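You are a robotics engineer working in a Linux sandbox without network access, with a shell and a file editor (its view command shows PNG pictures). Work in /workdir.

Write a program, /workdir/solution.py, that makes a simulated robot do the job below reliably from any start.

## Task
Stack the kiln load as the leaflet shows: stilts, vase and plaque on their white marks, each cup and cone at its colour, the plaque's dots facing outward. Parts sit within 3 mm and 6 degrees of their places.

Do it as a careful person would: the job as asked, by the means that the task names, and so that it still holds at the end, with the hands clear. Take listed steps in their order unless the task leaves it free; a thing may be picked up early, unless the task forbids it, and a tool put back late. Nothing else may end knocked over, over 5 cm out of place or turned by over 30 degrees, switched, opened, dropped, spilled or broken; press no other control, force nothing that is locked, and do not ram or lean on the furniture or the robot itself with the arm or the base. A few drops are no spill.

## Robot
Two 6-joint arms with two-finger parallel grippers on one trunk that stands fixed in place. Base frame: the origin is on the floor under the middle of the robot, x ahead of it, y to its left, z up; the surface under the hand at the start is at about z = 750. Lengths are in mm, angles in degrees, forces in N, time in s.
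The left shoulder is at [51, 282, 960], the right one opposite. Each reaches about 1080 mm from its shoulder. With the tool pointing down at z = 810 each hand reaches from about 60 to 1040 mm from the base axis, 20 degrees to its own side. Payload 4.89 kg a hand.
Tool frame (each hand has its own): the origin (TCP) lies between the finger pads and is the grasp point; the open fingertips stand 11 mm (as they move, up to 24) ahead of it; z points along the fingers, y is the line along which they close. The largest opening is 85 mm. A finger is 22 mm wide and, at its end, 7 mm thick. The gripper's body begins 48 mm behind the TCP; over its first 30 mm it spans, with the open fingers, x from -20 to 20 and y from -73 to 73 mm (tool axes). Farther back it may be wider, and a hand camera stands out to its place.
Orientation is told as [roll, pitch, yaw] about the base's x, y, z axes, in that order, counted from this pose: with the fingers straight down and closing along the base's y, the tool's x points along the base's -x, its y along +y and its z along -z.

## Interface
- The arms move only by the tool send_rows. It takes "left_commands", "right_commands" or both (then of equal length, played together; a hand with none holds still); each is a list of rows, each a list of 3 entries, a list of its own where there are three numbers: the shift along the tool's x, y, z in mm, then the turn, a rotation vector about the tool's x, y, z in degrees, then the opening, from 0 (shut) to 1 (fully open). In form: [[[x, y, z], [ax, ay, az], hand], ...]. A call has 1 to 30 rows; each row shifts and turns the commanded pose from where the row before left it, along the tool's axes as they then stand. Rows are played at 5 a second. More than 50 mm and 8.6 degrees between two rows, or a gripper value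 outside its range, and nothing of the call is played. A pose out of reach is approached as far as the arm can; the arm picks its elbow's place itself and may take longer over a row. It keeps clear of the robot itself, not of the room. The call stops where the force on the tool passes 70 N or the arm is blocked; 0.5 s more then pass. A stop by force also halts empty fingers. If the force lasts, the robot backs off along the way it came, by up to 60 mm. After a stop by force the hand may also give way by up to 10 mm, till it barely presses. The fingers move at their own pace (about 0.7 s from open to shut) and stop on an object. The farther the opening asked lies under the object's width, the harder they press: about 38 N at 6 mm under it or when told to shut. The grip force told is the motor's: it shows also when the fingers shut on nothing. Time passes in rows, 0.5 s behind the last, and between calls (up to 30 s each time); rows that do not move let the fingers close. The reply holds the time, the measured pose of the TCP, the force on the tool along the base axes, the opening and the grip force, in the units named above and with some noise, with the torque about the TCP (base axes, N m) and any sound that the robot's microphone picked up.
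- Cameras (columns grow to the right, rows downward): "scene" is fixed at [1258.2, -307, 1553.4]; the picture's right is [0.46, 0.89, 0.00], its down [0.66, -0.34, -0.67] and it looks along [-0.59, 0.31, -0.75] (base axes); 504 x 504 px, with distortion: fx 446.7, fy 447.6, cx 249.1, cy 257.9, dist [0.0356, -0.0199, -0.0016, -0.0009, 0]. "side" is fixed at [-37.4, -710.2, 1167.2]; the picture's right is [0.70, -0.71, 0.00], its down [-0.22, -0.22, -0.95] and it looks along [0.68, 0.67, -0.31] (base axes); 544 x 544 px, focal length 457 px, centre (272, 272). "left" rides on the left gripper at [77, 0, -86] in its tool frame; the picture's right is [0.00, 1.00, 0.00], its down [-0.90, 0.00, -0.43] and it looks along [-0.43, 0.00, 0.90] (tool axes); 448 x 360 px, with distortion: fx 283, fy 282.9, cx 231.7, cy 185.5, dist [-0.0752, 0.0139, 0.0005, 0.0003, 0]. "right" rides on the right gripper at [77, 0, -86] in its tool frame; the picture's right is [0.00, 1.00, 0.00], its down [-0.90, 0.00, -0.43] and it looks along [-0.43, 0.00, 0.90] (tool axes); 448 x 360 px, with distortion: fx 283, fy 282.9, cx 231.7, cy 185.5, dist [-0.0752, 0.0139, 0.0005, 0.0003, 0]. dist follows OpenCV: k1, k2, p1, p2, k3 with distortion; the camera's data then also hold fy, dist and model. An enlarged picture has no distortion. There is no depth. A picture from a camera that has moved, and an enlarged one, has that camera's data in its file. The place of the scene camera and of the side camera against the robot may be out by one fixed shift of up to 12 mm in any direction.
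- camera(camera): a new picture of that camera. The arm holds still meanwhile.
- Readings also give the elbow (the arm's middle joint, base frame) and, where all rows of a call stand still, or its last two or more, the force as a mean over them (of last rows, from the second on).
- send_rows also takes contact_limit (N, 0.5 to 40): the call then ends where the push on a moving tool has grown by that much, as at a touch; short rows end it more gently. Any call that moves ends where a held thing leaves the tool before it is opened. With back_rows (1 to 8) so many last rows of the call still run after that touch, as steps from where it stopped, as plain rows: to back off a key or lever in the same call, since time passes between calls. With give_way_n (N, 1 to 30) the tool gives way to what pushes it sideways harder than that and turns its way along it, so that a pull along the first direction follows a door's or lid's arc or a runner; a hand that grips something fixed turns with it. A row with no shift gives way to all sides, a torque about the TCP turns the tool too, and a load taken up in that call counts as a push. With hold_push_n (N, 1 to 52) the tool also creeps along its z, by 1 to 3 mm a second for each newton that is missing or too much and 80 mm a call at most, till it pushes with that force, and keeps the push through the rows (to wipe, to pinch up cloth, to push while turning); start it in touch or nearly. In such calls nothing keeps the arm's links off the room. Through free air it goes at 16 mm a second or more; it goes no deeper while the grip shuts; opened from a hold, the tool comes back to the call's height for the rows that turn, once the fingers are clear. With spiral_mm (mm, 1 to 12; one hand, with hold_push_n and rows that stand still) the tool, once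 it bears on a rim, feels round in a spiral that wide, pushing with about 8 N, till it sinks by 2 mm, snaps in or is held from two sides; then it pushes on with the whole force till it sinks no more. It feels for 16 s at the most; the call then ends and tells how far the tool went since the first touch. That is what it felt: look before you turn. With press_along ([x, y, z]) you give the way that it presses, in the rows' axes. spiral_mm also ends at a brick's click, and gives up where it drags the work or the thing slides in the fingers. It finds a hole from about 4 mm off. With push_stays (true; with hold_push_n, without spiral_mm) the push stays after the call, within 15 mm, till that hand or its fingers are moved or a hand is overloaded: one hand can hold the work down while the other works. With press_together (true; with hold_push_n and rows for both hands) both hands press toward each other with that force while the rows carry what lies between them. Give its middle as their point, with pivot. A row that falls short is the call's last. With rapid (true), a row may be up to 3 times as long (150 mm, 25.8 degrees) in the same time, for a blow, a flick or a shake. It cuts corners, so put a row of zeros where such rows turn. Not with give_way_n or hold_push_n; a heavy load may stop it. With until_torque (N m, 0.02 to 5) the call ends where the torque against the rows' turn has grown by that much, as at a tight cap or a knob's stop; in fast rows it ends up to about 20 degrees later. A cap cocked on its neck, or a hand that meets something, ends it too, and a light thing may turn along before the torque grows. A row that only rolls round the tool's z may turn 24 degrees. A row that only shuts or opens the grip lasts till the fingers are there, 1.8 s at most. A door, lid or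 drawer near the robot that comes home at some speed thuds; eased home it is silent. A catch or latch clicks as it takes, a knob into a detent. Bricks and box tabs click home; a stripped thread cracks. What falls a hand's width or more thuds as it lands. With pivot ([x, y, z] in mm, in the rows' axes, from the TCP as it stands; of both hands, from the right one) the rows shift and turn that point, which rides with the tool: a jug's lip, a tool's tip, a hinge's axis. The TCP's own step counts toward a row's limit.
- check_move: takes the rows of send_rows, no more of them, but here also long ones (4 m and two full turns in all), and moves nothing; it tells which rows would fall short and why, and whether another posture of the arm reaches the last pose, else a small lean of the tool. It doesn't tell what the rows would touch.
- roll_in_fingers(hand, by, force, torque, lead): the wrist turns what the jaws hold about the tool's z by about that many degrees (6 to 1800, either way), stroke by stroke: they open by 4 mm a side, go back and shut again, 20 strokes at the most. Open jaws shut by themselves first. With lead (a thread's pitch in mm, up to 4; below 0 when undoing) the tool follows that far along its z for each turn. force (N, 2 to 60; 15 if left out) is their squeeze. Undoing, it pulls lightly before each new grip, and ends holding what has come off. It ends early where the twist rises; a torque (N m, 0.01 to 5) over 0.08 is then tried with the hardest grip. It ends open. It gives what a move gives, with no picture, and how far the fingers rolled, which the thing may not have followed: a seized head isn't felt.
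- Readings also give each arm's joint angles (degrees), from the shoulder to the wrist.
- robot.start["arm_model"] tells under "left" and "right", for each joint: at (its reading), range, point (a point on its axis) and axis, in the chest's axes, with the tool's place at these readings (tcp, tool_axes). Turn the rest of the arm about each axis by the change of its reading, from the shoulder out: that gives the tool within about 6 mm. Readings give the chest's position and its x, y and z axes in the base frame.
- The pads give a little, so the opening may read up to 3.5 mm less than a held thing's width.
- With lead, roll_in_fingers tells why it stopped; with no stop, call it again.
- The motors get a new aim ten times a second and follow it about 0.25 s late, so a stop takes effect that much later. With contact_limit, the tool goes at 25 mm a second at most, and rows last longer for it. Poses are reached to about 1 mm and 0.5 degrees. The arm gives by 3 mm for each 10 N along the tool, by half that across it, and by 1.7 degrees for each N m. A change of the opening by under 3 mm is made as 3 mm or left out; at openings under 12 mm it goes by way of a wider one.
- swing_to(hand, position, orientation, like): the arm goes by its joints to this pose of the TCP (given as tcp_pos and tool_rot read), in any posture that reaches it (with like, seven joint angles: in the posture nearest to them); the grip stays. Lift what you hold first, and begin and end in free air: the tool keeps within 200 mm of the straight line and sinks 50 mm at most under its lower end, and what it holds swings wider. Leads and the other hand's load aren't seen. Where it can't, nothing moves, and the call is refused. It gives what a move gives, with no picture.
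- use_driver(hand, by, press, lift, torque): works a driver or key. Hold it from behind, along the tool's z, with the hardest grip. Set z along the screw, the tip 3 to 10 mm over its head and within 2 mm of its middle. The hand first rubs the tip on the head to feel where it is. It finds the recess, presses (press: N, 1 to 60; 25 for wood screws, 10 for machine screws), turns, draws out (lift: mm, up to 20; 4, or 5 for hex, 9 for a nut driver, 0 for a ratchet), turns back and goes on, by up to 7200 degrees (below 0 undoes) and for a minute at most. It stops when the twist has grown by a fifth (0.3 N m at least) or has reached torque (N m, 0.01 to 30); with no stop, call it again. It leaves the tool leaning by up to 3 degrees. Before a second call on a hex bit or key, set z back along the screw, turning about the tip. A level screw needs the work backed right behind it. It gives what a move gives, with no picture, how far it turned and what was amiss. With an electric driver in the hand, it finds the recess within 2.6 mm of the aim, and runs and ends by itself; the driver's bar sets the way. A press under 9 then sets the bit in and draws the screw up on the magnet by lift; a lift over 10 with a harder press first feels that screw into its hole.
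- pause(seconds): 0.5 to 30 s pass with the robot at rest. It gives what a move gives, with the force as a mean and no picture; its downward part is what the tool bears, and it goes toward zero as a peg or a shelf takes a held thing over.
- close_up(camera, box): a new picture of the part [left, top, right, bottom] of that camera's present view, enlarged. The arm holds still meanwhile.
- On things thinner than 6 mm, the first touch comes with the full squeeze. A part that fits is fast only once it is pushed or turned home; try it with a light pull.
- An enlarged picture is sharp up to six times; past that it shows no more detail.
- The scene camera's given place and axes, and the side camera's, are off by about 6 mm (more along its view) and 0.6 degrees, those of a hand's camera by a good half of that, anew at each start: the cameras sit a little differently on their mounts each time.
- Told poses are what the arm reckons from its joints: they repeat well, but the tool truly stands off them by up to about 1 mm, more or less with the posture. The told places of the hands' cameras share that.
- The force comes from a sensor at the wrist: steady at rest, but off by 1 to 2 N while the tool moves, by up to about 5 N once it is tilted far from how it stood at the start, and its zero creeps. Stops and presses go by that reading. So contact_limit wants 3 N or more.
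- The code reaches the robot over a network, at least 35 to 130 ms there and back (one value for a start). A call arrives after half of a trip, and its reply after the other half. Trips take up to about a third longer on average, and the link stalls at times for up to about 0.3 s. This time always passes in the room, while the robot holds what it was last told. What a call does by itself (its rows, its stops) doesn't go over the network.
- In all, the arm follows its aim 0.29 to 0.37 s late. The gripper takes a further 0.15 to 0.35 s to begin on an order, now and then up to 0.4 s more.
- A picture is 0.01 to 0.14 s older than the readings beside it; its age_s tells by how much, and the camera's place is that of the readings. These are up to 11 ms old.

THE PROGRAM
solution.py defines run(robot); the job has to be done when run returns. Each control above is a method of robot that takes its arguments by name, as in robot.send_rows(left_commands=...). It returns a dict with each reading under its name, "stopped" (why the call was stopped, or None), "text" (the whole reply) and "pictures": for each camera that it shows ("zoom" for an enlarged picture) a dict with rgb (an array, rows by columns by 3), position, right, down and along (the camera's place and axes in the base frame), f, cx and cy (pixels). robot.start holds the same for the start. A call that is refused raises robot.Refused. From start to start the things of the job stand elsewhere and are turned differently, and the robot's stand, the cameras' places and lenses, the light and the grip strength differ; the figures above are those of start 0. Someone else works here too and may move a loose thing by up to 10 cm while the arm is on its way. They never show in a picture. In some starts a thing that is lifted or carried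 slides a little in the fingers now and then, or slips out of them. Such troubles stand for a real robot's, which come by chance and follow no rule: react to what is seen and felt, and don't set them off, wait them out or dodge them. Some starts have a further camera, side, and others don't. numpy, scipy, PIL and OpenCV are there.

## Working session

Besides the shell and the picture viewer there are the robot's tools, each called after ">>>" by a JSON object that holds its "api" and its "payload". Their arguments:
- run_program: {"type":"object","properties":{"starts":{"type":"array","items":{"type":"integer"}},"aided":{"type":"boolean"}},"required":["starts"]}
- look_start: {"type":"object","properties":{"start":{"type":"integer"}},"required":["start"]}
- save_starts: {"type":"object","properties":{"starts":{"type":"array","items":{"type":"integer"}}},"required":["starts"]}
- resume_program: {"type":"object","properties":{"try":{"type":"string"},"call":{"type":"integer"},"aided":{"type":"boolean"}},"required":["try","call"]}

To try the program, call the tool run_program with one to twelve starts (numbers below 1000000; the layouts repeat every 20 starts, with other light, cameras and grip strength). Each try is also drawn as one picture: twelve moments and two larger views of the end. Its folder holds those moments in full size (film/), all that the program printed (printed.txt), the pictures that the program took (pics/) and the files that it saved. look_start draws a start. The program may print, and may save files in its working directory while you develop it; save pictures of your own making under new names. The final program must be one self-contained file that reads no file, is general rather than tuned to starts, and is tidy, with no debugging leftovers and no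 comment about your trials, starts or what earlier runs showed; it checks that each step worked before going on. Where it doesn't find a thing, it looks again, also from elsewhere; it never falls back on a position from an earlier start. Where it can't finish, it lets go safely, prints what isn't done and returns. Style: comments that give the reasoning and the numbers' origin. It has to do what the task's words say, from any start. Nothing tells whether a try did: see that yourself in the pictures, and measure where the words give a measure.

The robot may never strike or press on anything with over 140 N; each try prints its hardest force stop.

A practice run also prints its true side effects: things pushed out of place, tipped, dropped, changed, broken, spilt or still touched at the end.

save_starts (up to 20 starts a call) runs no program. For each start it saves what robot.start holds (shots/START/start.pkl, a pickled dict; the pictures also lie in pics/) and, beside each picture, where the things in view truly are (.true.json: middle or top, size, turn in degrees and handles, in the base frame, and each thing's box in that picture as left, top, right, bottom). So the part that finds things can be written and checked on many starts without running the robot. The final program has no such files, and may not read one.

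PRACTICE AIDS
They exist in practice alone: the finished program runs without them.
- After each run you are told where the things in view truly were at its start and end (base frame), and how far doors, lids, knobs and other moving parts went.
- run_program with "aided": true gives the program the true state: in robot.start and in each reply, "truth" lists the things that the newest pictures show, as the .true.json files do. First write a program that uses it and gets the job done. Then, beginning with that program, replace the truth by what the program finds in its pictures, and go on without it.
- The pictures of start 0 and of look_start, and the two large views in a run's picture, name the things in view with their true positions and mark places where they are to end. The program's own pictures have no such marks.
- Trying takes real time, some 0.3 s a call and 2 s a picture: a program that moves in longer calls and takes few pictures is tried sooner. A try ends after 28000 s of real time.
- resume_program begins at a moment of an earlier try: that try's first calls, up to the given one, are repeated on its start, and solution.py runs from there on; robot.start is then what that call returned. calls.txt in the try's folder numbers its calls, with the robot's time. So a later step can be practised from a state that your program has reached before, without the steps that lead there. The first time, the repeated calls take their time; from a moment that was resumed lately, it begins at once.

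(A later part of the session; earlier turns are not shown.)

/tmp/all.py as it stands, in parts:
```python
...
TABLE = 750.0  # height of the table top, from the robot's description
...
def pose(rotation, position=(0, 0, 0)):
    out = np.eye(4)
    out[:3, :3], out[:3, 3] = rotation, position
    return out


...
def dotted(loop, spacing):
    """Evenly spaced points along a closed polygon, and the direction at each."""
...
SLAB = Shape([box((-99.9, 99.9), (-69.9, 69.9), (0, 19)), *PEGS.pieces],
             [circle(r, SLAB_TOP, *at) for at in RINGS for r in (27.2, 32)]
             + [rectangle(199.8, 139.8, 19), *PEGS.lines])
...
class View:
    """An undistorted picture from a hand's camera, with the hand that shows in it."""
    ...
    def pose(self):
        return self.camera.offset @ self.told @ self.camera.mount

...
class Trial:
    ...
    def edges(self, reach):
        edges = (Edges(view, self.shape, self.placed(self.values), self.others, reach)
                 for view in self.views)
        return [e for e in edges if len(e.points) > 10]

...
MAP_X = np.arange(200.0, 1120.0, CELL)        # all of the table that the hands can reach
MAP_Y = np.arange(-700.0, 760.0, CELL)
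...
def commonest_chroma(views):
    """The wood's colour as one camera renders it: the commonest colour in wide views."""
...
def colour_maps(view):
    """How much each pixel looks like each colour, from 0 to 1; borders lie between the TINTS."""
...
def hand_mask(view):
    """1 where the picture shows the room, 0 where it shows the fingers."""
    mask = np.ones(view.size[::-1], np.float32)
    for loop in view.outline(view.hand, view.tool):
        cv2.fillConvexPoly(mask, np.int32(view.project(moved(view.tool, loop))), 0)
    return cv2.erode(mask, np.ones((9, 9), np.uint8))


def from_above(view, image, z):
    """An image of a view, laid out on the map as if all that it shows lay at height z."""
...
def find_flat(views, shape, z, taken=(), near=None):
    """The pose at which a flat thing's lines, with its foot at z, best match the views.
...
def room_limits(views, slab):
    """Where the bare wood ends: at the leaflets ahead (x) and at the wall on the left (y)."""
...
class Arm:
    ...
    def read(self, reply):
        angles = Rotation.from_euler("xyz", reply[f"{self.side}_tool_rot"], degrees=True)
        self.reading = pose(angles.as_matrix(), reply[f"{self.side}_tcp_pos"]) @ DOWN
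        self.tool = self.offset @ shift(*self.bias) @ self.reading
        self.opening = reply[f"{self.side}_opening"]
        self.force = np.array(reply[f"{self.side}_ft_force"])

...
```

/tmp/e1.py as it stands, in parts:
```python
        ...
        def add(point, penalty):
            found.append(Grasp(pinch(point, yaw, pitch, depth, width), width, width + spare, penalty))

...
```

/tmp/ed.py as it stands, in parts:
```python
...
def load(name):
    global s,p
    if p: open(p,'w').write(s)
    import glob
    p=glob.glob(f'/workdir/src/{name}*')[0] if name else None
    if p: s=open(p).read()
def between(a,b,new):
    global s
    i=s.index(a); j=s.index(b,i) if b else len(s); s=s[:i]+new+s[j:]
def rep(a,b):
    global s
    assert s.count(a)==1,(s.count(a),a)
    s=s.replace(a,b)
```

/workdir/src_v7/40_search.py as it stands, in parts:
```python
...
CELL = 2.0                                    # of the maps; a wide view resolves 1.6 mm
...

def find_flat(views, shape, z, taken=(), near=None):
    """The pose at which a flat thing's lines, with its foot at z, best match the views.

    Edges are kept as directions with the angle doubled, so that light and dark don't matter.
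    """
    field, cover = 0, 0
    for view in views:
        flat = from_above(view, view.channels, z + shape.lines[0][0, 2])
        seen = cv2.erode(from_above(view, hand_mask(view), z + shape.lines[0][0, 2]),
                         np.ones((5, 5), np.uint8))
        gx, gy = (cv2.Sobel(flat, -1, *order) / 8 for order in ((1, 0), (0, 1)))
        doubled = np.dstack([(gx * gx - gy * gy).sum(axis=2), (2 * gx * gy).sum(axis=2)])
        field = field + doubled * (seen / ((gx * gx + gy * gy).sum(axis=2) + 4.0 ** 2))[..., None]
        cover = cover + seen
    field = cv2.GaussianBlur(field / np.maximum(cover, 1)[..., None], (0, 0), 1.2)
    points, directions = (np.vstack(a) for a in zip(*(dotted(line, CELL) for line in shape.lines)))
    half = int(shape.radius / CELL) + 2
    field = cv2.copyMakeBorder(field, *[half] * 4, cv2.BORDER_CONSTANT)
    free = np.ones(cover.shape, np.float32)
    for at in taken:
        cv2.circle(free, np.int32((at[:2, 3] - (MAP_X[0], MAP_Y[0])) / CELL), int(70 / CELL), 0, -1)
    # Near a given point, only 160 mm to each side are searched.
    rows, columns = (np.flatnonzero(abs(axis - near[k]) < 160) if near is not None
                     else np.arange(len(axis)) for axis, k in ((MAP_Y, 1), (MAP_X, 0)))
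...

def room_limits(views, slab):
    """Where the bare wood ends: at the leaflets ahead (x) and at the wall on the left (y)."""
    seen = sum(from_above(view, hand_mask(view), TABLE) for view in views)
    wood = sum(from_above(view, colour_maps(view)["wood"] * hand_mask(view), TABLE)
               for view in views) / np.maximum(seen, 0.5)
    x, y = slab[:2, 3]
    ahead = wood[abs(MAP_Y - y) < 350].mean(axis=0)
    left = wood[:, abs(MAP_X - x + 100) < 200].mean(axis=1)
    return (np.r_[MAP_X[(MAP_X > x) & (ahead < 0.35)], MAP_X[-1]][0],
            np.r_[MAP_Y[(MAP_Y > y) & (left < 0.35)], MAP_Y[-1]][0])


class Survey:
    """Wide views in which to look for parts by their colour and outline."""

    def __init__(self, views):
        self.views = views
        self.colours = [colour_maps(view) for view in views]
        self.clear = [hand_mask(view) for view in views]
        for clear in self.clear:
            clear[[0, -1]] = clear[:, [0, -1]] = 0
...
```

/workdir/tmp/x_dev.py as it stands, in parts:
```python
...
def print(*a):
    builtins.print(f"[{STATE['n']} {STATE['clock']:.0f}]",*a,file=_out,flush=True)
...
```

View /workdir/tmp/o.png

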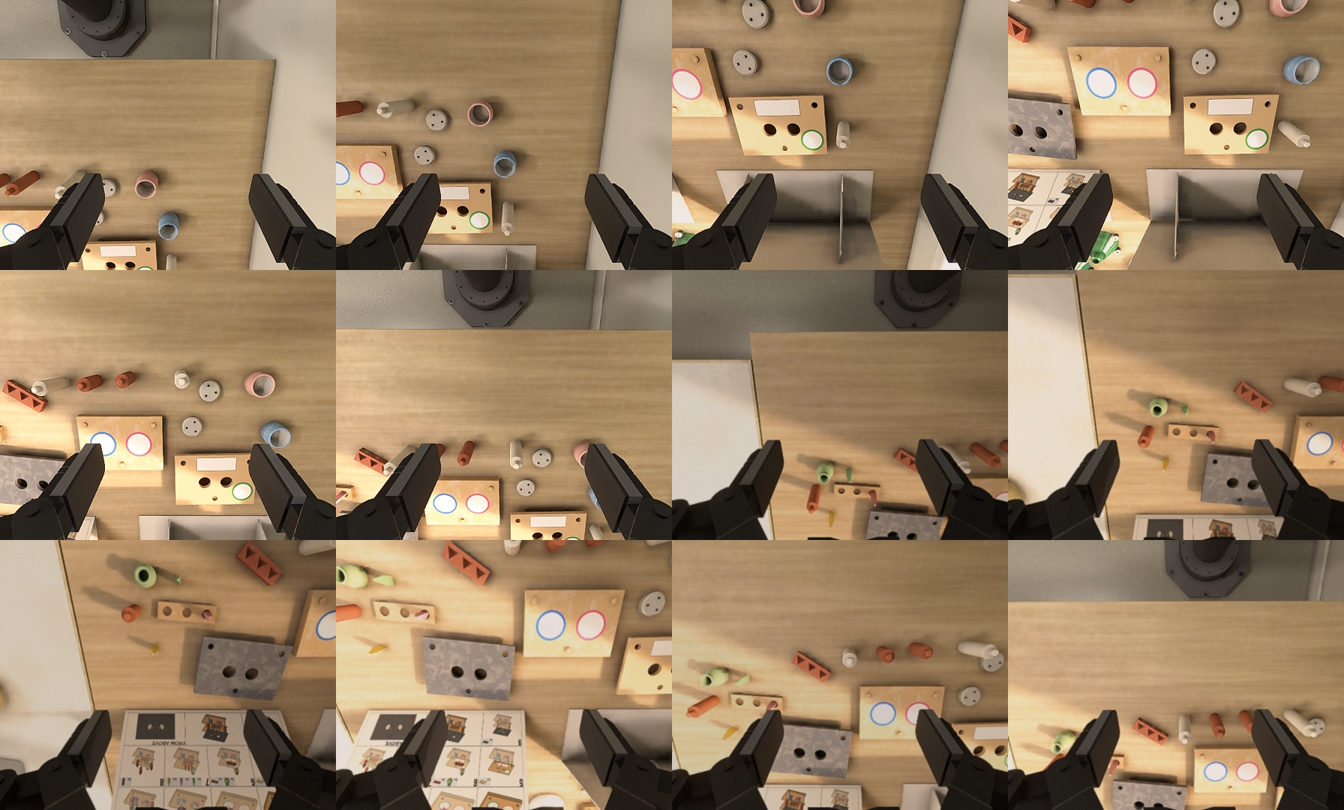

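```bash
cd /workdir && cat > tmp/ld.py <<'EOF'
# load views from a run's pics folder (works for un-aided final runs)
import sys,glob,json,types,numpy as np,cv2
from PIL import Image
src=''.join(open(f).read() for f in sorted(glob.glob('/workdir/src/[0-9]*.py')))
def debug(*a): pass
exec(src)
np.set_printoptions(precision=2,suppress=True,linewidth=200)
class Cam:
    def __init__(s):
        s.offset=np.eye(4); s.mount=np.eye(4); s.reading=np.eye(4); s.wood=None
        s.told_mount=pose(np.array([[0,1,0],[-0.9,0,-0.43],[-0.43,0,0.9]]).T/np.hypot(.9,.43)*np.array([np.hypot(.9,.43),1,1]),(77,0,-86))
def pics(run,first=0,count=12):
    out=[]
    for f in sorted(glob.glob(f'/workdir/runs/{run}/pics/*_zoom.png'),key=lambda f:int(f.split('/')[-1].split('_')[0]))[first:first+count]:
        p=json.load(open(f[:-3]+'json')); p['rgb']=np.array(Image.open(f).convert('RGB')); p['n']=int(f.split('/')[-1].split('_')[0]); out.append(p)
    return out
def sweep(run):
    P=pics(run); cams=[Cam(),Cam()]; V=[View(p,cams[i//6],85) for i,p in enumerate(P)]
    for k in (0,1): cams[k].wood=commonest_chroma(V[6*k:6*k+6])
    return V
EOF
cd tmp && python3 - <<'EOF'
from ld import *
V=sweep('033_start218'); slab,s=find_flat(V,SLAB,TABLE); print(slab[:3,3],s,room_limits(V,slab))
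seen = sum(from_above(view, hand_mask(view), TABLE) for view in V)
wood = sum(from_above(view, colour_maps(view)["wood"] * hand_mask(view), TABLE) for view in V) / np.maximum(seen, 0.5)
rgb=sum(from_above(view, view.rgb*hand_mask(view)[...,None], TABLE) for view in V)/np.maximum(seen,.5)[...,None]
x,y=slab[:2,3]
print(wood[abs(MAP_Y - y) < 350].mean(axis=0)[MAP_X>x][::5])
Image.fromarray(np.uint8(np.hstack([rgb,np.dstack([wood*255]*3)]))).save('o.png')
EOF
```

```text
[746.  -2. 750.] 0.7591004371643066 (np.float64(812.0), np.float64(602.0))
[0.76 0.77 0.76 0.76 0.61 0.44 0.36 0.35 0.51 0.62 0.63 0.6  0.56 0.53 0.47 0.48 0.53 0.56 0.66 0.85 0.97 1.   1.   0.18 0.18 0.28 0.29 0.28 0.28 0.26 0.24 0.22 0.19 0.19 0.18 0.18 0.19 0.28]
```

View /workdir/tmp/o.png

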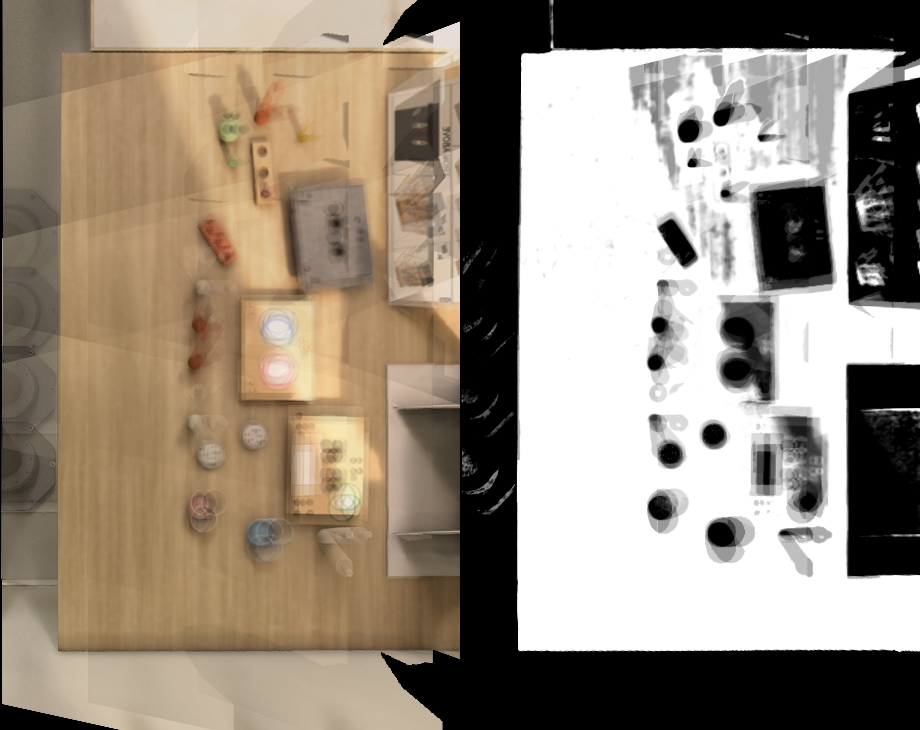

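```bash
cd /workdir/tmp && ls ../shots | wc -l; ls ../runs | sed 's/_.*//' | uniq -c | tr '\n' ' '; du -sh ../runs; df -h /workdir | tail -1; cat > lim.py <<'EOF'
from ld import *
import pickle,os
cv2.setNumThreads(1)
runs=[r for r in sorted(os.listdir('/workdir/runs')) if int(r[:3])>=22]
runs=runs[int(sys.argv[1])::2]; R={}
for r in runs:
    try:
        V=sweep(r)
        if len(V)<12 or abs(V[0].told[2,3]-1207)>10: continue
    except Exception as e: continue
    slab,s=find_flat(V,SLAB,TABLE)
    masks=[from_above(v,hand_mask(v),TABLE) for v in V]; seen=sum(masks)
    wood=sum(from_above(v,colour_maps(v)["wood"]*hand_mask(v),TABLE) for v in V)/np.maximum(seen,.5)
    field=0;cover=0
    for v,m in zip(V,masks):
        flat=from_above(v,v.channels,TABLE); m=cv2.erode(m,np.ones((5,5),np.uint8))
        gx,gy=(cv2.Sobel(flat,-1,*o)/8 for o in ((1,0),(0,1)))
        field=field+(gx*gx-gy*gy).sum(axis=2)*m/((gx*gx+gy*gy).sum(axis=2)+16); cover=cover+m
    field=field/np.maximum(cover,1)
    sat=np.mean([(v.rgb.max(axis=2)>250).mean() for v in V])
    R[r]=dict(slab=slab,s=s,old=room_limits(V,slab),wood=np.float16(wood),field=np.float16(field),sat=sat)
pickle.dump(R,open(f'lim{sys.argv[1]}.pkl','wb'))
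EOF
time (python3 lim.py 0 & python3 lim.py 1; wait)
```

```text
20
      1 002       1 003       1 004       1 005      12 006       1 007       1 008      12 009       1 010       4 011       8 012       1 013       2 014       2 015       1 016       6 017       1 018       2 019       2 020       1 021       8 022       9 023       7 024       8 025       6 026      12 027      12 028      12 029       8 030       8 031       2 032      12 033 16G	../runs
/dev/vda        252G   18G   65G  22% /
real	3m22.370s
user	6m14.208s
sys	0m3.833s
```

```bash
cd /workdir/tmp && cat > lim2.py <<'EOF'
from ld import *
import pickle
R={**pickle.load(open('lim0.pkl','rb')),**pickle.load(open('lim1.pkl','rb'))}
seen=set()
for r in sorted(R,key=lambda r:(int(r.split('start')[1])%20,r)):
    d=R[r]; n=int(r.split('start')[1])
    if n in seen: continue
    seen.add(n)
    x,y=d['slab'][:2,3]; f=np.float32(d['field']); w=np.float32(d['wood'])
    a=f[abs(MAP_Y-y)<450].mean(axis=0); l=-f[:,abs(MAP_X-x+100)<200].mean(axis=1)
    def top(p,ax,ok):
        p=np.where(ok,p,-1); o=[]
        for k in range(3):
            i=p.argmax(); o.append(f"{ax[i]:.0f}:{p[i]:.2f}"); p=np.where(abs(ax-ax[i])<12,-1,p)
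        return ' '.join(o)
    print(f"{n%20:2} {n:3} s{d['s']:.2f} sat{d['sat']:.2f} ({x:.0f},{y:.0f}) old {d['old'][0]:.0f} {d['old'][1]:.0f} |",top(a,MAP_X,MAP_X>x+90),'|',top(l,MAP_Y,MAP_Y>y+120))
EOF
python3 lim2.py
```

```text
 0   0 s0.76 sat0.03 (698,2) old 926 598 | 924:0.82 912:0.28 936:0.26 | 598:0.96 610:0.45 586:0.35
 0 100 s0.70 sat0.02 (700,2) old 928 598 | 924:0.73 938:0.30 912:0.22 | 598:0.95 610:0.52 586:0.31
 0 120 s0.76 sat0.04 (698,4) old 926 596 | 924:0.78 912:0.31 938:0.28 | 596:0.94 608:0.40 584:0.39
 0 140 s0.69 sat0.03 (698,2) old 928 598 | 920:0.62 932:0.35 944:0.20 | 598:0.93 610:0.43 586:0.33
 1   1 s0.73 sat0.06 (646,96) old 870 696 | 868:0.45 848:0.39 1096:0.20 | 696:0.92 708:0.48 684:0.43
 1 101 s0.78 sat0.04 (650,100) old 878 702 | 878:0.42 856:0.38 844:0.26 | 700:0.90 712:0.45 688:0.21
 1 121 s0.73 sat0.05 (650,100) old 880 696 | 880:0.37 856:0.31 844:0.24 | 696:0.92 708:0.47 684:0.26
 1 141 s0.71 sat0.04 (648,104) old 872 698 | 870:0.47 854:0.43 842:0.28 | 698:0.95 710:0.50 686:0.33
 2   2 s0.72 sat0.04 (694,-2) old 922 604 | 920:0.56 908:0.48 896:0.24 | 604:0.94 616:0.39 592:0.38
 2 102 s0.75 sat0.04 (694,0) old 922 598 | 922:0.58 910:0.49 898:0.26 | 598:0.92 610:0.38 586:0.28
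 2 122 s0.76 sat0.03 (698,0) old 926 602 | 922:0.61 910:0.46 1030:0.20 | 604:0.95 592:0.35 616:0.33
 2 142 s0.72 sat0.10 (698,0) old 922 596 | 914:0.69 926:0.63 902:0.31 | 596:0.96 608:0.50 584:0.43
 3   3 s0.79 sat0.04 (796,-2) old 1026 596 | 1024:0.72 1012:0.34 1040:0.21 | 596:0.94 608:0.50 584:0.39
 3 103 s0.75 sat0.02 (796,0) old 1026 590 | 1016:0.55 1028:0.45 1004:0.23 | 588:0.93 600:0.50 576:0.30
 3 123 s0.79 sat0.00 (800,0) old 1030 600 | 1028:0.74 1016:0.29 1042:0.21 | 600:0.95 612:0.45 588:0.27
 3 143 s0.68 sat0.01 (794,-6) old 1024 596 | 1020:0.68 1008:0.28 1032:0.19 | 596:0.96 608:0.45 584:0.39
 4   4 s0.71 sat0.05 (650,0) old 876 598 | 874:0.58 862:0.47 1112:0.29 | 600:0.94 588:0.41 612:0.35
 4 104 s0.77 sat0.02 (648,0) old 872 596 | 870:0.58 858:0.42 1072:0.23 | 596:0.96 584:0.41 608:0.38
 4 124 s0.78 sat0.01 (650,2) old 878 594 | 878:0.52 864:0.50 1112:0.26 | 594:0.95 606:0.51 582:0.31
 4 144 s0.77 sat0.01 (650,-4) old 882 592 | 876:0.45 864:0.36 1106:0.28 | 594:0.93 606:0.39 582:0.34
 5   5 s0.70 sat0.03 (652,98) old 876 694 | 872:0.71 860:0.33 1080:0.31 | 694:0.95 706:0.45 682:0.32
 5 105 s0.72 sat0.03 (644,104) old 868 694 | 866:0.72 854:0.33 1076:0.21 | 694:0.92 706:0.58 682:0.32
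 5 125 s0.73 sat0.01 (646,100) old 872 700 | 870:0.79 858:0.34 882:0.22 | 700:0.92 712:0.51 688:0.27
 5 145 s0.73 sat0.00 (648,100) old 876 700 | 870:0.78 858:0.37 1084:0.31 | 700:0.94 712:0.47 688:0.28
 6   6 s0.76 sat0.02 (700,0) old 930 598 | 922:0.75 934:0.30 910:0.19 | 600:0.95 588:0.39 612:0.33
 6 106 s0.72 sat0.00 (702,-2) old 930 598 | 924:0.76 936:0.36 912:0.24 | 598:0.96 610:0.46 586:0.34
 6 126 s0.75 sat0.01 (700,0) old 926 592 | 924:0.82 912:0.36 936:0.22 | 592:0.96 604:0.49 580:0.36
 6 146 s0.77 sat0.01 (694,-2) old 922 600 | 916:0.76 928:0.33 904:0.26 | 598:0.95 610:0.50 586:0.31
 7   7 s0.63 sat0.02 (698,2) old 924 604 | 922:0.85 910:0.34 934:0.29 | 604:0.94 616:0.49 592:0.47
 7 107 s0.71 sat0.01 (696,-2) old 922 598 | 922:0.86 910:0.40 934:0.27 | 598:0.95 610:0.52 586:0.39
 7 127 s0.76 sat0.04 (696,0) old 924 598 | 920:0.84 938:0.26 908:0.25 | 598:0.96 610:0.51 586:0.37
 7 207 s0.73 sat0.03 (698,0) old 926 596 | 922:0.79 910:0.31 934:0.28 | 596:0.94 584:0.44 608:0.35
 8   8 s0.71 sat0.03 (698,2) old 928 592 | 922:0.66 910:0.33 934:0.32 | 592:0.94 580:0.41 604:0.36
 8 108 s0.75 sat0.01 (698,0) old 924 596 | 924:0.84 912:0.35 936:0.28 | 596:0.95 608:0.43 584:0.35
 8 128 s0.71 sat0.14 (696,0) old 924 596 | 924:0.80 912:0.41 936:0.29 | 596:0.95 608:0.48 584:0.35
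 8 208 s0.63 sat0.02 (696,2) old 924 598 | 924:0.74 912:0.30 936:0.18 | 598:0.95 610:0.39 586:0.35
 9   9 s0.74 sat0.03 (748,0) old 980 598 | 972:0.75 984:0.42 960:0.38 | 598:0.95 610:0.45 586:0.41
 9 109 s0.75 sat0.01 (748,-2) old 978 594 | 972:0.73 960:0.34 984:0.29 | 594:0.95 582:0.42 606:0.41
 9 129 s0.65 sat0.10 (748,2) old 984 596 | 972:0.64 986:0.39 960:0.32 | 596:0.95 608:0.55 584:0.39
 9 209 s0.79 sat0.02 (750,2) old 980 602 | 978:0.80 966:0.40 990:0.25 | 602:0.93 614:0.49 590:0.40
10  10 s0.73 sat0.02 (700,98) old 926 694 | 926:0.65 914:0.55 892:0.22 | 694:0.92 706:0.43 682:0.34
10 110 s0.74 sat0.02 (698,100) old 924 696 | 918:0.65 906:0.27 930:0.21 | 696:0.94 708:0.59 684:0.28
10 130 s0.75 sat0.00 (696,94) old 926 694 | 916:0.57 928:0.53 904:0.29 | 694:0.89 706:0.47 682:0.22
10 210 s0.73 sat0.22 (702,102) old 930 696 | 928:0.71 916:0.52 904:0.18 | 696:0.94 708:0.57 684:0.40
11  11 s0.70 sat0.03 (746,0) old 976 598 | 968:0.65 980:0.33 956:0.20 | 596:0.91 608:0.47 584:0.39
11 111 s0.75 sat0.05 (746,2) old 976 598 | 970:0.69 982:0.31 958:0.26 | 598:0.94 610:0.45 586:0.35
11 131 s0.72 sat0.12 (748,0) old 980 596 | 972:0.75 984:0.39 960:0.24 | 596:0.95 584:0.45 608:0.38
11 211 s0.78 sat0.02 (746,0) old 974 602 | 974:0.84 962:0.41 986:0.39 | 602:0.95 614:0.41 590:0.39
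12  12 s0.74 sat0.03 (700,2) old 930 598 | 924:0.77 942:0.28 912:0.25 | 598:0.96 610:0.40 586:0.37
12 112 s0.76 sat0.00 (696,2) old 924 598 | 920:0.70 938:0.26 908:0.24 | 598:0.95 610:0.46 586:0.41
12 132 s0.76 sat0.07 (698,-2) old 926 598 | 922:0.80 910:0.34 934:0.32 | 598:0.95 610:0.55 586:0.33
12 212 s0.78 sat0.01 (694,-2) old 922 596 | 918:0.75 906:0.34 930:0.29 | 596:0.94 584:0.41 608:0.41
13  13 s0.75 sat0.00 (648,2) old 878 598 | 874:0.76 862:0.30 886:0.24 | 598:0.95 586:0.36 610:0.34
13 113 s0.76 sat0.01 (648,2) old 876 596 | 876:0.75 864:0.29 1092:0.19 | 596:0.93 608:0.35 584:0.27
13 133 s0.77 sat0.03 (650,-2) old 880 596 | 878:0.68 866:0.39 890:0.21 | 596:0.94 608:0.38 584:0.36
13 213 s0.75 sat0.05 (650,0) old 876 598 | 874:0.75 862:0.33 886:0.22 | 598:0.96 610:0.40 586:0.39
14  14 s0.74 sat0.04 (796,2) old 1024 600 | 1022:0.79 1010:0.33 1034:0.19 | 598:0.95 610:0.55 586:0.33
14 114 s0.68 sat0.00 (798,2) old 1034 598 | 1020:0.69 1032:0.44 1008:0.27 | 598:0.96 610:0.48 586:0.33
14 134 s0.78 sat0.01 (798,-2) old 1028 596 | 1022:0.76 1034:0.29 1010:0.28 | 596:0.92 584:0.49 608:0.41
14 214 s0.73 sat0.00 (794,-4) old 1024 596 | 1022:0.79 1010:0.50 1034:0.26 | 596:0.95 608:0.47 584:0.33
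15  15 s0.71 sat0.10 (696,2) old 924 606 | 922:0.69 910:0.47 898:0.30 | 606:0.95 618:0.51 594:0.33
15  35 s0.78 sat0.14 (694,2) old 920 600 | 916:0.79 904:0.32 892:0.28 | 600:0.94 612:0.52 588:0.39
15 115 s0.73 sat0.01 (702,0) old 930 602 | 930:0.64 918:0.51 906:0.30 | 604:0.96 592:0.46 616:0.39
15 135 s0.78 sat0.00 (698,2) old 924 602 | 922:0.66 910:0.39 894:0.26 | 602:0.93 590:0.39 614:0.32
15 215 s0.73 sat0.04 (702,-2) old 932 598 | 928:0.64 916:0.42 904:0.34 | 598:0.94 610:0.43 586:0.37
16  16 s0.76 sat0.04 (800,0) old 1034 594 | 1024:0.48 1008:0.34 996:0.18 | 594:0.93 606:0.38 582:0.36
16  36 s0.76 sat0.06 (798,-2) old 1038 602 | 1020:0.41 1000:0.33 1032:0.12 | 600:0.93 612:0.42 588:0.36
16 116 s0.77 sat0.01 (794,-4) old 1028 596 | 1020:0.43 1000:0.36 988:0.14 | 596:0.95 584:0.41 608:0.37
16 136 s0.75 sat0.01 (798,0) old 1032 604 | 1026:0.49 1006:0.34 994:0.16 | 602:0.95 614:0.54 590:0.32
16 216 s0.75 sat0.01 (798,-2) old 1030 590 | 1024:0.51 1012:0.38 1000:0.18 | 590:0.94 602:0.49 578:0.39
17  17 s0.75 sat0.01 (696,-4) old 922 592 | 918:0.71 906:0.33 894:0.21 | 592:0.92 604:0.41 580:0.29
17 117 s0.69 sat0.02 (696,2) old 922 594 | 916:0.71 928:0.31 904:0.30 | 594:0.93 606:0.42 582:0.38
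17 137 s0.65 sat0.01 (700,-4) old 926 594 | 922:0.76 906:0.28 934:0.24 | 594:0.95 606:0.47 582:0.35
17 217 s0.76 sat0.00 (696,2) old 926 604 | 922:0.63 910:0.36 898:0.25 | 604:0.94 616:0.30 592:0.23
18  18 s0.75 sat0.06 (748,0) old 980 594 | 972:0.76 960:0.35 984:0.26 | 594:0.95 606:0.40 582:0.37
18 118 s0.75 sat0.02 (744,-2) old 976 596 | 970:0.77 958:0.32 982:0.25 | 596:0.97 608:0.51 584:0.38
18 138 s0.76 sat0.03 (746,0) old 978 602 | 976:0.79 964:0.38 988:0.20 | 602:0.96 614:0.45 590:0.41
18 218 s0.76 sat0.01 (746,-2) old 812 602 | 974:0.79 962:0.34 938:0.22 | 602:0.95 614:0.46 590:0.38
19  19 s0.75 sat0.01 (802,0) old 1030 598 | 1030:0.75 1018:0.32 1044:0.22 | 598:0.96 610:0.49 586:0.30
19  39 s0.75 sat0.10 (796,4) old 1024 600 | 1018:0.74 1030:0.27 1006:0.23 | 600:0.96 612:0.54 588:0.38
19 119 s0.63 sat0.03 (796,-4) old 1030 604 | 1022:0.57 1034:0.38 1010:0.25 | 604:0.95 616:0.48 592:0.42
19 139 s0.73 sat0.03 (798,-2) old 1028 596 | 1026:0.72 1014:0.26 1040:0.21 | 596:0.93 584:0.44 608:0.41
```

```bash
cd /workdir && python3 - <<'EOF'
exec(open('/tmp/ed.py').read())
load('40')
between('def find_flat(views','    points, directions = (np.vstack(a) for a in zip(*(dotted(line, CELL)','''def edge_map(views, z):
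    """The edges that the views agree on at height z, from 0 to 1.

    They are kept as directions with the angle doubled, so that light and dark don't matter.
    """
    field, cover = 0, 0
    for view in views:
        flat = from_above(view, view.channels, z)
        seen = cv2.erode(from_above(view, hand_mask(view), z), np.ones((5, 5), np.uint8))
        gx, gy = (cv2.Sobel(flat, -1, *order) / 8 for order in ((1, 0), (0, 1)))
        doubled = np.dstack([(gx * gx - gy * gy).sum(axis=2), (2 * gx * gy).sum(axis=2)])
        field = field + doubled * (seen / ((gx * gx + gy * gy).sum(axis=2) + 4.0 ** 2))[..., None]
        cover = cover + seen
    return cv2.GaussianBlur(field / np.maximum(cover, 1)[..., None], (0, 0), 1.2)


def find_flat(views, shape, z, taken=(), near=None):
    """The pose at which a flat thing's lines, with its foot at z, best match the views."""
    field = edge_map(views, z + shape.lines[0][0, 2])
''')
load(None)
EOF
cat /tmp/ed.py; sed -n '/^def edge_map/,/^def facing_most/p' src/40_search.py
```

```text
s=None;p=None
def load(name):
    global s,p
    if p: open(p,'w').write(s)
    import glob
    p=glob.glob(f'/workdir/src/{name}*')[0] if name else None
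    if p: s=open(p).read()
def between(a,b,new):
    global s
    i=s.index(a); j=s.index(b,i) if b else len(s); s=s[:i]+new+s[j:]
def rep(a,b):
    global s
    assert s.count(a)==1,(s.count(a),a)
    s=s.replace(a,b)
def edge_map(views, z):
    """The edges that the views agree on at height z, from 0 to 1.

    They are kept as directions with the angle doubled, so that light and dark don't matter.
    """
    field, cover = 0, 0
    for view in views:
        flat = from_above(view, view.channels, z)
        seen = cv2.erode(from_above(view, hand_mask(view), z), np.ones((5, 5), np.uint8))
        gx, gy = (cv2.Sobel(flat, -1, *order) / 8 for order in ((1, 0), (0, 1)))
        doubled = np.dstack([(gx * gx - gy * gy).sum(axis=2), (2 * gx * gy).sum(axis=2)])
        field = field + doubled * (seen / ((gx * gx + gy * gy).sum(axis=2) + 4.0 ** 2))[..., None]
        cover = cover + seen
    return cv2.GaussianBlur(field / np.maximum(cover, 1)[..., None], (0, 0), 1.2)


def find_flat(views, shape, z, taken=(), near=None):
    """The pose at which a flat thing's lines, with its foot at z, best match the views."""
    field = edge_map(views, z + shape.lines[0][0, 2])
    points, directions = (np.vstack(a) for a in zip(*(dotted(line, CELL) for line in shape.lines)))
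    half = int(shape.radius / CELL) + 2
    field = cv2.copyMakeBorder(field, *[half] * 4, cv2.BORDER_CONSTANT)
    free = np.ones(cover.shape, np.float32)
    for at in taken:
        cv2.circle(free, np.int32((at[:2, 3] - (MAP_X[0], MAP_Y[0])) / CELL), int(70 / CELL), 0, -1)
    # Near a given point, only 160 mm to each side are searched.
    rows, columns = (np.flatnonzero(abs(axis - near[k]) < 160) if near is not None
                     else np.arange(len(axis)) for axis, k in ((MAP_Y, 1), (MAP_X, 0)))
    field = field[rows[0]:rows[-1] + 2 * half + 1, columns[0]:columns[-1] + 2 * half + 1]
    free, best = free[np.ix_(rows, columns)], (-1.0, None)
    for yaw in range(0, 360, 4):
        cells = (moved(turn("z", yaw), points)[:, :2] / CELL).round().astype(int) + half
        angle = 2 * np.radians(heading(directions.T) + yaw + 90)
        stencil = np.zeros((2 * half + 1, 2 * half + 1, 2), np.float32)
        stencil[cells[:, 1], cells[:, 0]] = np.c_[np.cos(angle), np.sin(angle)] / len(points)
        _, score, _, (i, j) = cv2.minMaxLoc(cv2.matchTemplate(field, stencil, cv2.TM_CCORR) * free)
        if score > best[0]:
            best = score, shift(MAP_X[columns[i]], MAP_Y[rows[j]], z) @ turn("z", yaw)
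    return best[::-1]


def facing_most(views, point, count):
```

>>> {"api": "save_starts", "payload": {"starts": [300,301,302,303,304,305,306,307,308,309,310,311,312,313,314,315,316,317,318,319]}}

```text
shots/300: start.pkl, pics/000_scene.true.json, pics/000_right.true.json, pics/000_left.true.json, pics/000_side.true.json
shots/301: start.pkl, pics/000_scene.true.json, pics/000_right.true.json, pics/000_left.true.json, pics/000_side.true.json
shots/302: start.pkl, pics/000_scene.true.json, pics/000_right.true.json, pics/000_left.true.json, pics/000_side.true.json
shots/303: start.pkl, pics/000_scene.true.json, pics/000_right.true.json, pics/000_left.true.json, pics/000_side.true.json
shots/304: start.pkl, pics/000_scene.true.json, pics/000_right.true.json, pics/000_left.true.json, pics/000_side.true.json
shots/305: start.pkl, pics/000_scene.true.json, pics/000_right.true.json, pics/000_left.true.json, pics/000_side.true.json
shots/306: start.pkl, pics/000_scene.true.json, pics/000_right.true.json, pics/000_left.true.json, pics/000_side.true.json
shots/307: start.pkl, pics/000_scene.true.json, pics/000_right.true.json, pics/000_left.true.json, pics/000_side.true.json
shots/308: start.pkl, pics/000_scene.true.json, pics/000_right.true.json, pics/000_left.true.json, pics/000_side.true.json
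shots/309: start.pkl, pics/000_scene.true.json, pics/000_right.true.json, pics/000_left.true.json, pics/000_side.true.json
shots/310: start.pkl, pics/000_scene.true.json, pics/000_right.true.json, pics/000_left.true.json, pics/000_side.true.json
shots/311: start.pkl, pics/000_scene.true.json, pics/000_right.true.json, pics/000_left.true.json, pics/000_side.true.json
shots/312: start.pkl, pics/000_scene.true.json, pics/000_right.true.json, pics/000_left.true.json, pics/000_side.true.json
shots/313: start.pkl, pics/000_scene.true.json, pics/000_right.true.json, pics/000_left.true.json, pics/000_side.true.json
shots/314: start.pkl, pics/000_scene.true.json, pics/000_right.true.json, pics/000_left.true.json, pics/000_side.true.json
shots/315: start.pkl, pics/000_scene.true.json, pics/000_right.true.json, pics/000_left.true.json, pics/000_side.true.json
shots/316: start.pkl, pics/000_scene.true.json, pics/000_right.true.json, pics/000_left.true.json, pics/000_side.true.json
shots/317: start.pkl, pics/000_scene.true.json, pics/000_right.true.json, pics/000_left.true.json, pics/000_side.true.json
shots/318: start.pkl, pics/000_scene.true.json, pics/000_right.true.json, pics/000_left.true.json, pics/000_side.true.json
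shots/319: start.pkl, pics/000_scene.true.json, pics/000_right.true.json, pics/000_left.true.json, pics/000_side.true.json
```

```bash
cd /workdir && python3 - <<'EOF'
exec(open('/tmp/ed.py').read())
load('40')
rep('''    half = int(shape.radius / CELL) + 2
    field = cv2.copyMakeBorder(field, *[half] * 4, cv2.BORDER_CONSTANT)
    free = np.ones(cover.shape, np.float32)
''','''    half, free = int(shape.radius / CELL) + 2, np.ones(field.shape[:2], np.float32)
    field = cv2.copyMakeBorder(field, *[half] * 4, cv2.BORDER_CONSTANT)
''')
between('def room_limits','class Survey','''def room_limits(views, slab):
    """Where the bare wood ends: at the leaflets ahead (x) and at the wall on the left (y).

    Each limit is a long straight edge. The change of colour across it counts only half,
    as wood in bright sunlight loses its colour too.
    """
    def limit(axis, edge, wood, beyond):
        drop = np.convolve(wood, np.repeat((-0.1, 0.1), 10), "same")  # over 20 mm to each side
        return axis[np.argmax((edge + drop / 2) * (axis > beyond))]

    seen = sum(from_above(view, hand_mask(view), TABLE) for view in views)
    wood = sum(from_above(view, colour_maps(view)["wood"] * hand_mask(view), TABLE)
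               for view in views) / np.maximum(seen, 0.5)
    edges, (x, y) = edge_map(views, TABLE)[..., 0], slab[:2, 3]
    rows, columns = abs(MAP_Y - y) < 450, abs(MAP_X - x + 100) < 200
    return (limit(MAP_X, edges[rows].mean(axis=0), wood[rows].mean(axis=0), x + 100),
            limit(MAP_Y, -edges[:, columns].mean(axis=1), wood[:, columns].mean(axis=1), y + 130))


''')
load(None)
EOF
cd tmp; python3 - <<'EOF'
from ld import *
import pickle
R={**pickle.load(open('lim0.pkl','rb')),**pickle.load(open('lim1.pkl','rb'))}
out=[]
for r,d in R.items():
    x,y=d['slab'][:2,3]; edges=cv2.GaussianBlur(np.float32(d['field']),(0,0),1.2); wood=np.float32(d['wood'])
    def limit(axis, edge, wood, beyond):
        drop = np.convolve(wood, np.repeat((-0.1, 0.1), 10), "same")
        s=(edge + drop / 2) * (axis > beyond); i=s.argmax()
        return axis[i],s[i],s[abs(axis-axis[i])>25].max()
    rows, columns = abs(MAP_Y - y) < 450, abs(MAP_X - x + 100) < 200
    a=limit(MAP_X, edges[rows].mean(axis=0), wood[rows].mean(axis=0), x + 100); b=limit(MAP_Y, -edges[:, columns].mean(axis=1), wood[:, columns].mean(axis=1), y + 130)
    out.append((a[0]-x,a[0]-d['old'][0],a[1],a[2],a[1]-a[2],b[0]-y,b[0]-d['old'][1],b[1],b[2]))
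out=np.array(out); print(len(out)); print(np.percentile(out,[0,5,50,95,100],axis=0))
V=sweep('033_start218'); slab,s=find_flat(V,SLAB,TABLE); print(slab[:3,3],s,room_limits(V,slab))
EOF
python3 - <<'EOF'
from PIL import Image
W=Image.new('RGB',(5*270,4*230))
for i in range(20): W.paste(Image.open(f'/workdir/shots/{300+i}/pics/000_scene.png').crop((40,100,480,475)).resize((270,230)),(270*(i%5),230*(i//5)))
W.save('/workdir/tmp/o.png')
EOF
```

```text
104
[[222.   -16.     0.47   0.     0.14 588.    -2.     1.29   0.08]
 [222.   -10.     0.58   0.03   0.24 592.    -2.     1.34   0.1 ]
 [224.    -4.     0.97   0.15   0.83 598.     0.     1.38   0.12]
 [228.     0.     1.13   0.39   1.03 604.     0.     1.4    0.16]
 [228.   162.     1.14   0.44   1.08 608.     0.     1.42   0.24]]
[746.  -2. 750.] 0.7591004371643066 (np.float64(974.0), np.float64(602.0))
```

View /workdir/tmp/o.png

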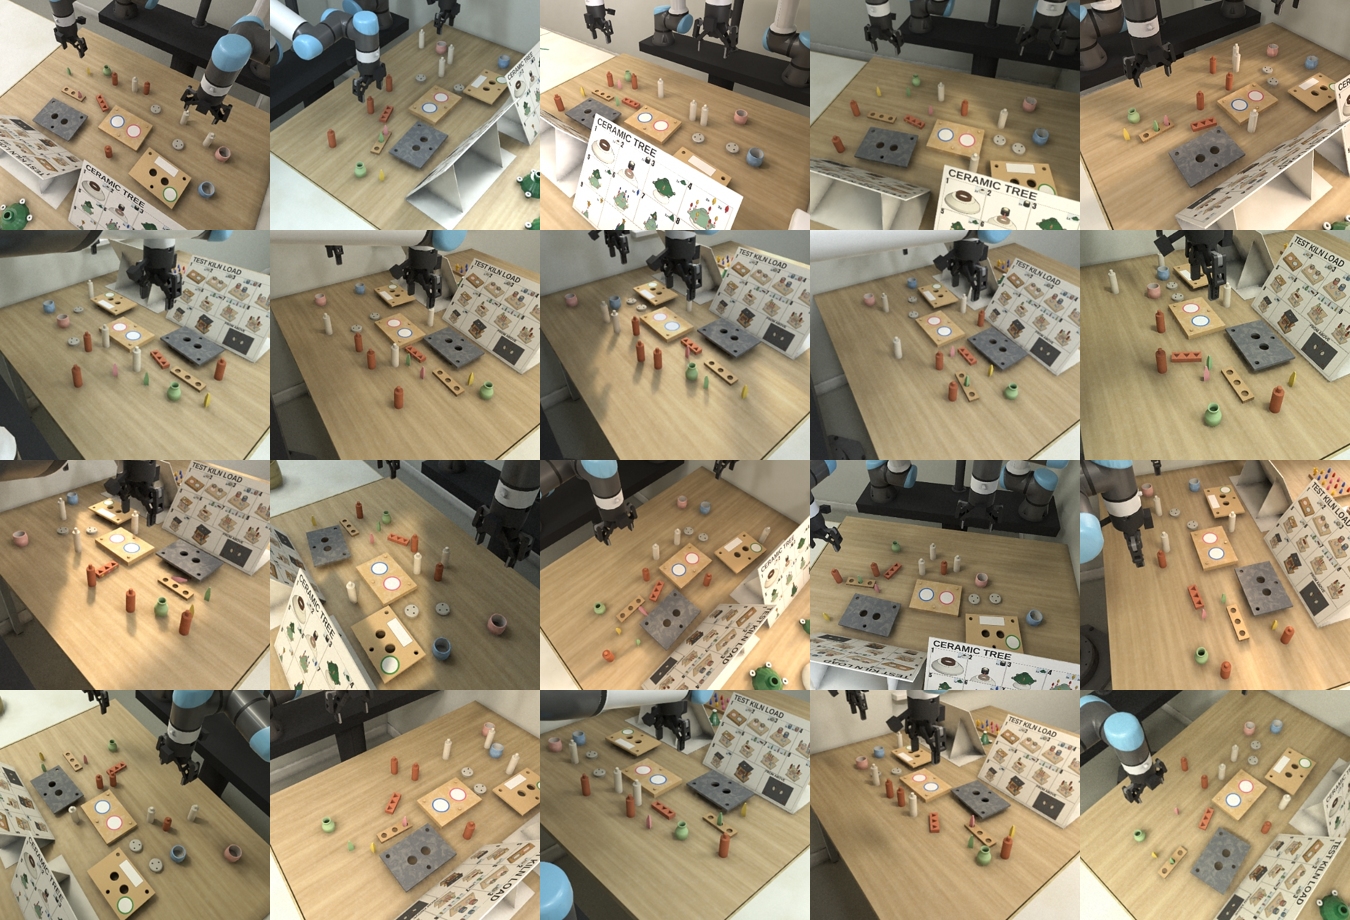

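>>> {"api": "save_starts", "payload": {"starts": [320,321,322,323,324,325,326,327,328,329,330,331,332,333,334,335,336,337,338,339]}}

```text
shots/320: start.pkl, pics/000_scene.true.json, pics/000_right.true.json, pics/000_left.true.json, pics/000_side.true.json
shots/321: start.pkl, pics/000_scene.true.json, pics/000_right.true.json, pics/000_left.true.json, pics/000_side.true.json
shots/322: start.pkl, pics/000_scene.true.json, pics/000_right.true.json, pics/000_left.true.json, pics/000_side.true.json
shots/323: start.pkl, pics/000_scene.true.json, pics/000_right.true.json, pics/000_left.true.json, pics/000_side.true.json
shots/324: start.pkl, pics/000_scene.true.json, pics/000_right.true.json, pics/000_left.true.json, pics/000_side.true.json
shots/325: start.pkl, pics/000_scene.true.json, pics/000_right.true.json, pics/000_left.true.json, pics/000_side.true.json
shots/326: start.pkl, pics/000_scene.true.json, pics/000_right.true.json, pics/000_left.true.json, pics/000_side.true.json
shots/327: start.pkl, pics/000_scene.true.json, pics/000_right.true.json, pics/000_left.true.json, pics/000_side.true.json
shots/328: start.pkl, pics/000_scene.true.json, pics/000_right.true.json, pics/000_left.true.json, pics/000_side.true.json
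shots/329: start.pkl, pics/000_scene.true.json, pics/000_right.true.json, pics/000_left.true.json, pics/000_side.true.json
shots/330: start.pkl, pics/000_scene.true.json, pics/000_right.true.json, pics/000_left.true.json, pics/000_side.true.json
shots/331: start.pkl, pics/000_scene.true.json, pics/000_right.true.json, pics/000_left.true.json, pics/000_side.true.json
shots/332: start.pkl, pics/000_scene.true.json, pics/000_right.true.json, pics/000_left.true.json, pics/000_side.true.json
shots/333: start.pkl, pics/000_scene.true.json, pics/000_right.true.json, pics/000_left.true.json, pics/000_side.true.json
shots/334: start.pkl, pics/000_scene.true.json, pics/000_right.true.json, pics/000_left.true.json, pics/000_side.true.json
shots/335: start.pkl, pics/000_scene.true.json, pics/000_right.true.json, pics/000_left.true.json, pics/000_side.true.json
shots/336: start.pkl, pics/000_scene.true.json, pics/000_right.true.json, pics/000_left.true.json, pics/000_side.true.json
shots/337: start.pkl, pics/000_scene.true.json, pics/000_right.true.json, pics/000_left.true.json, pics/000_side.true.json
shots/338: start.pkl, pics/000_scene.true.json, pics/000_right.true.json, pics/000_left.true.json, pics/000_side.true.json
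shots/339: start.pkl, pics/000_scene.true.json, pics/000_right.true.json, pics/000_left.true.json, pics/000_side.true.json
```

>>> {"api": "save_starts", "payload": {"starts": [340,341,342,343,344,345,346,347,348,349,350,351,352,353,354,355,356,357,358,359]}}

```text
shots/340: start.pkl, pics/000_scene.true.json, pics/000_right.true.json, pics/000_left.true.json, pics/000_side.true.json
shots/341: start.pkl, pics/000_scene.true.json, pics/000_right.true.json, pics/000_left.true.json, pics/000_side.true.json
shots/342: start.pkl, pics/000_scene.true.json, pics/000_right.true.json, pics/000_left.true.json, pics/000_side.true.json
shots/343: start.pkl, pics/000_scene.true.json, pics/000_right.true.json, pics/000_left.true.json, pics/000_side.true.json
shots/344: start.pkl, pics/000_scene.true.json, pics/000_right.true.json, pics/000_left.true.json, pics/000_side.true.json
shots/345: start.pkl, pics/000_scene.true.json, pics/000_right.true.json, pics/000_left.true.json, pics/000_side.true.json
shots/346: start.pkl, pics/000_scene.true.json, pics/000_right.true.json, pics/000_left.true.json, pics/000_side.true.json
shots/347: start.pkl, pics/000_scene.true.json, pics/000_right.true.json, pics/000_left.true.json, pics/000_side.true.json
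shots/348: start.pkl, pics/000_scene.true.json, pics/000_right.true.json, pics/000_left.true.json, pics/000_side.true.json
shots/349: start.pkl, pics/000_scene.true.json, pics/000_right.true.json, pics/000_left.true.json, pics/000_side.true.json
shots/350: start.pkl, pics/000_scene.true.json, pics/000_right.true.json, pics/000_left.true.json, pics/000_side.true.json
shots/351: start.pkl, pics/000_scene.true.json, pics/000_right.true.json, pics/000_left.true.json, pics/000_side.true.json
shots/352: start.pkl, pics/000_scene.true.json, pics/000_right.true.json, pics/000_left.true.json, pics/000_side.true.json
shots/353: start.pkl, pics/000_scene.true.json, pics/000_right.true.json, pics/000_left.true.json, pics/000_side.true.json
shots/354: start.pkl, pics/000_scene.true.json, pics/000_right.true.json, pics/000_left.true.json, pics/000_side.true.json
shots/355: start.pkl, pics/000_scene.true.json, pics/000_right.true.json, pics/000_left.true.json, pics/000_side.true.json
shots/356: start.pkl, pics/000_scene.true.json, pics/000_right.true.json, pics/000_left.true.json, pics/000_side.true.json
shots/357: start.pkl, pics/000_scene.true.json, pics/000_right.true.json, pics/000_left.true.json, pics/000_side.true.json
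shots/358: start.pkl, pics/000_scene.true.json, pics/000_right.true.json, pics/000_left.true.json, pics/000_side.true.json
shots/359: start.pkl, pics/000_scene.true.json, pics/000_right.true.json, pics/000_left.true.json, pics/000_side.true.json
```

>>> {"api": "save_starts", "payload": {"starts": [360,361,362,363,364,365,366,367,368,369,370,371,372,373,374,375,376,377,378,379]}}

```text
shots/360: start.pkl, pics/000_scene.true.json, pics/000_right.true.json, pics/000_left.true.json, pics/000_side.true.json
shots/361: start.pkl, pics/000_scene.true.json, pics/000_right.true.json, pics/000_left.true.json, pics/000_side.true.json
shots/362: start.pkl, pics/000_scene.true.json, pics/000_right.true.json, pics/000_left.true.json, pics/000_side.true.json
shots/363: start.pkl, pics/000_scene.true.json, pics/000_right.true.json, pics/000_left.true.json, pics/000_side.true.json
shots/364: start.pkl, pics/000_scene.true.json, pics/000_right.true.json, pics/000_left.true.json, pics/000_side.true.json
shots/365: start.pkl, pics/000_scene.true.json, pics/000_right.true.json, pics/000_left.true.json, pics/000_side.true.json
shots/366: start.pkl, pics/000_scene.true.json, pics/000_right.true.json, pics/000_left.true.json, pics/000_side.true.json
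shots/367: start.pkl, pics/000_scene.true.json, pics/000_right.true.json, pics/000_left.true.json, pics/000_side.true.json
shots/368: start.pkl, pics/000_scene.true.json, pics/000_right.true.json, pics/000_left.true.json, pics/000_side.true.json
shots/369: start.pkl, pics/000_scene.true.json, pics/000_right.true.json, pics/000_left.true.json, pics/000_side.true.json
shots/370: start.pkl, pics/000_scene.true.json, pics/000_right.true.json, pics/000_left.true.json, pics/000_side.true.json
shots/371: start.pkl, pics/000_scene.true.json, pics/000_right.true.json, pics/000_left.true.json, pics/000_side.true.json
shots/372: start.pkl, pics/000_scene.true.json, pics/000_right.true.json, pics/000_left.true.json, pics/000_side.true.json
shots/373: start.pkl, pics/000_scene.true.json, pics/000_right.true.json, pics/000_left.true.json, pics/000_side.true.json
shots/374: start.pkl, pics/000_scene.true.json, pics/000_right.true.json, pics/000_left.true.json, pics/000_side.true.json
shots/375: start.pkl, pics/000_scene.true.json, pics/000_right.true.json, pics/000_left.true.json, pics/000_side.true.json
shots/376: start.pkl, pics/000_scene.true.json, pics/000_right.true.json, pics/000_left.true.json, pics/000_side.true.json
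shots/377: start.pkl, pics/000_scene.true.json, pics/000_right.true.json, pics/000_left.true.json, pics/000_side.true.json
shots/378: start.pkl, pics/000_scene.true.json, pics/000_right.true.json, pics/000_left.true.json, pics/000_side.true.json
shots/379: start.pkl, pics/000_scene.true.json, pics/000_right.true.json, pics/000_left.true.json, pics/000_side.true.json
```

>>> {"api": "save_starts", "payload": {"starts": [380,381,382,383,384,385,386,387,388,389,390,391,392,393,394,395,396,397,398,399]}}

```text
shots/380: start.pkl, pics/000_scene.true.json, pics/000_right.true.json, pics/000_left.true.json, pics/000_side.true.json
shots/381: start.pkl, pics/000_scene.true.json, pics/000_right.true.json, pics/000_left.true.json, pics/000_side.true.json
shots/382: start.pkl, pics/000_scene.true.json, pics/000_right.true.json, pics/000_left.true.json, pics/000_side.true.json
shots/383: start.pkl, pics/000_scene.true.json, pics/000_right.true.json, pics/000_left.true.json, pics/000_side.true.json
shots/384: start.pkl, pics/000_scene.true.json, pics/000_right.true.json, pics/000_left.true.json, pics/000_side.true.json
shots/385: start.pkl, pics/000_scene.true.json, pics/000_right.true.json, pics/000_left.true.json, pics/000_side.true.json
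shots/386: start.pkl, pics/000_scene.true.json, pics/000_right.true.json, pics/000_left.true.json, pics/000_side.true.json
shots/387: start.pkl, pics/000_scene.true.json, pics/000_right.true.json, pics/000_left.true.json, pics/000_side.true.json
shots/388: start.pkl, pics/000_scene.true.json, pics/000_right.true.json, pics/000_left.true.json, pics/000_side.true.json
shots/389: start.pkl, pics/000_scene.true.json, pics/000_right.true.json, pics/000_left.true.json, pics/000_side.true.json
shots/390: start.pkl, pics/000_scene.true.json, pics/000_right.true.json, pics/000_left.true.json, pics/000_side.true.json
shots/391: start.pkl, pics/000_scene.true.json, pics/000_right.true.json, pics/000_left.true.json, pics/000_side.true.json
shots/392: start.pkl, pics/000_scene.true.json, pics/000_right.true.json, pics/000_left.true.json, pics/000_side.true.json
shots/393: start.pkl, pics/000_scene.true.json, pics/000_right.true.json, pics/000_left.true.json, pics/000_side.true.json
shots/394: start.pkl, pics/000_scene.true.json, pics/000_right.true.json, pics/000_left.true.json, pics/000_side.true.json
shots/395: start.pkl, pics/000_scene.true.json, pics/000_right.true.json, pics/000_left.true.json, pics/000_side.true.json
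shots/396: start.pkl, pics/000_scene.true.json, pics/000_right.true.json, pics/000_left.true.json, pics/000_side.true.json
shots/397: start.pkl, pics/000_scene.true.json, pics/000_right.true.json, pics/000_left.true.json, pics/000_side.true.json
shots/398: start.pkl, pics/000_scene.true.json, pics/000_right.true.json, pics/000_left.true.json, pics/000_side.true.json
shots/399: start.pkl, pics/000_scene.true.json, pics/000_right.true.json, pics/000_left.true.json, pics/000_side.true.json
```

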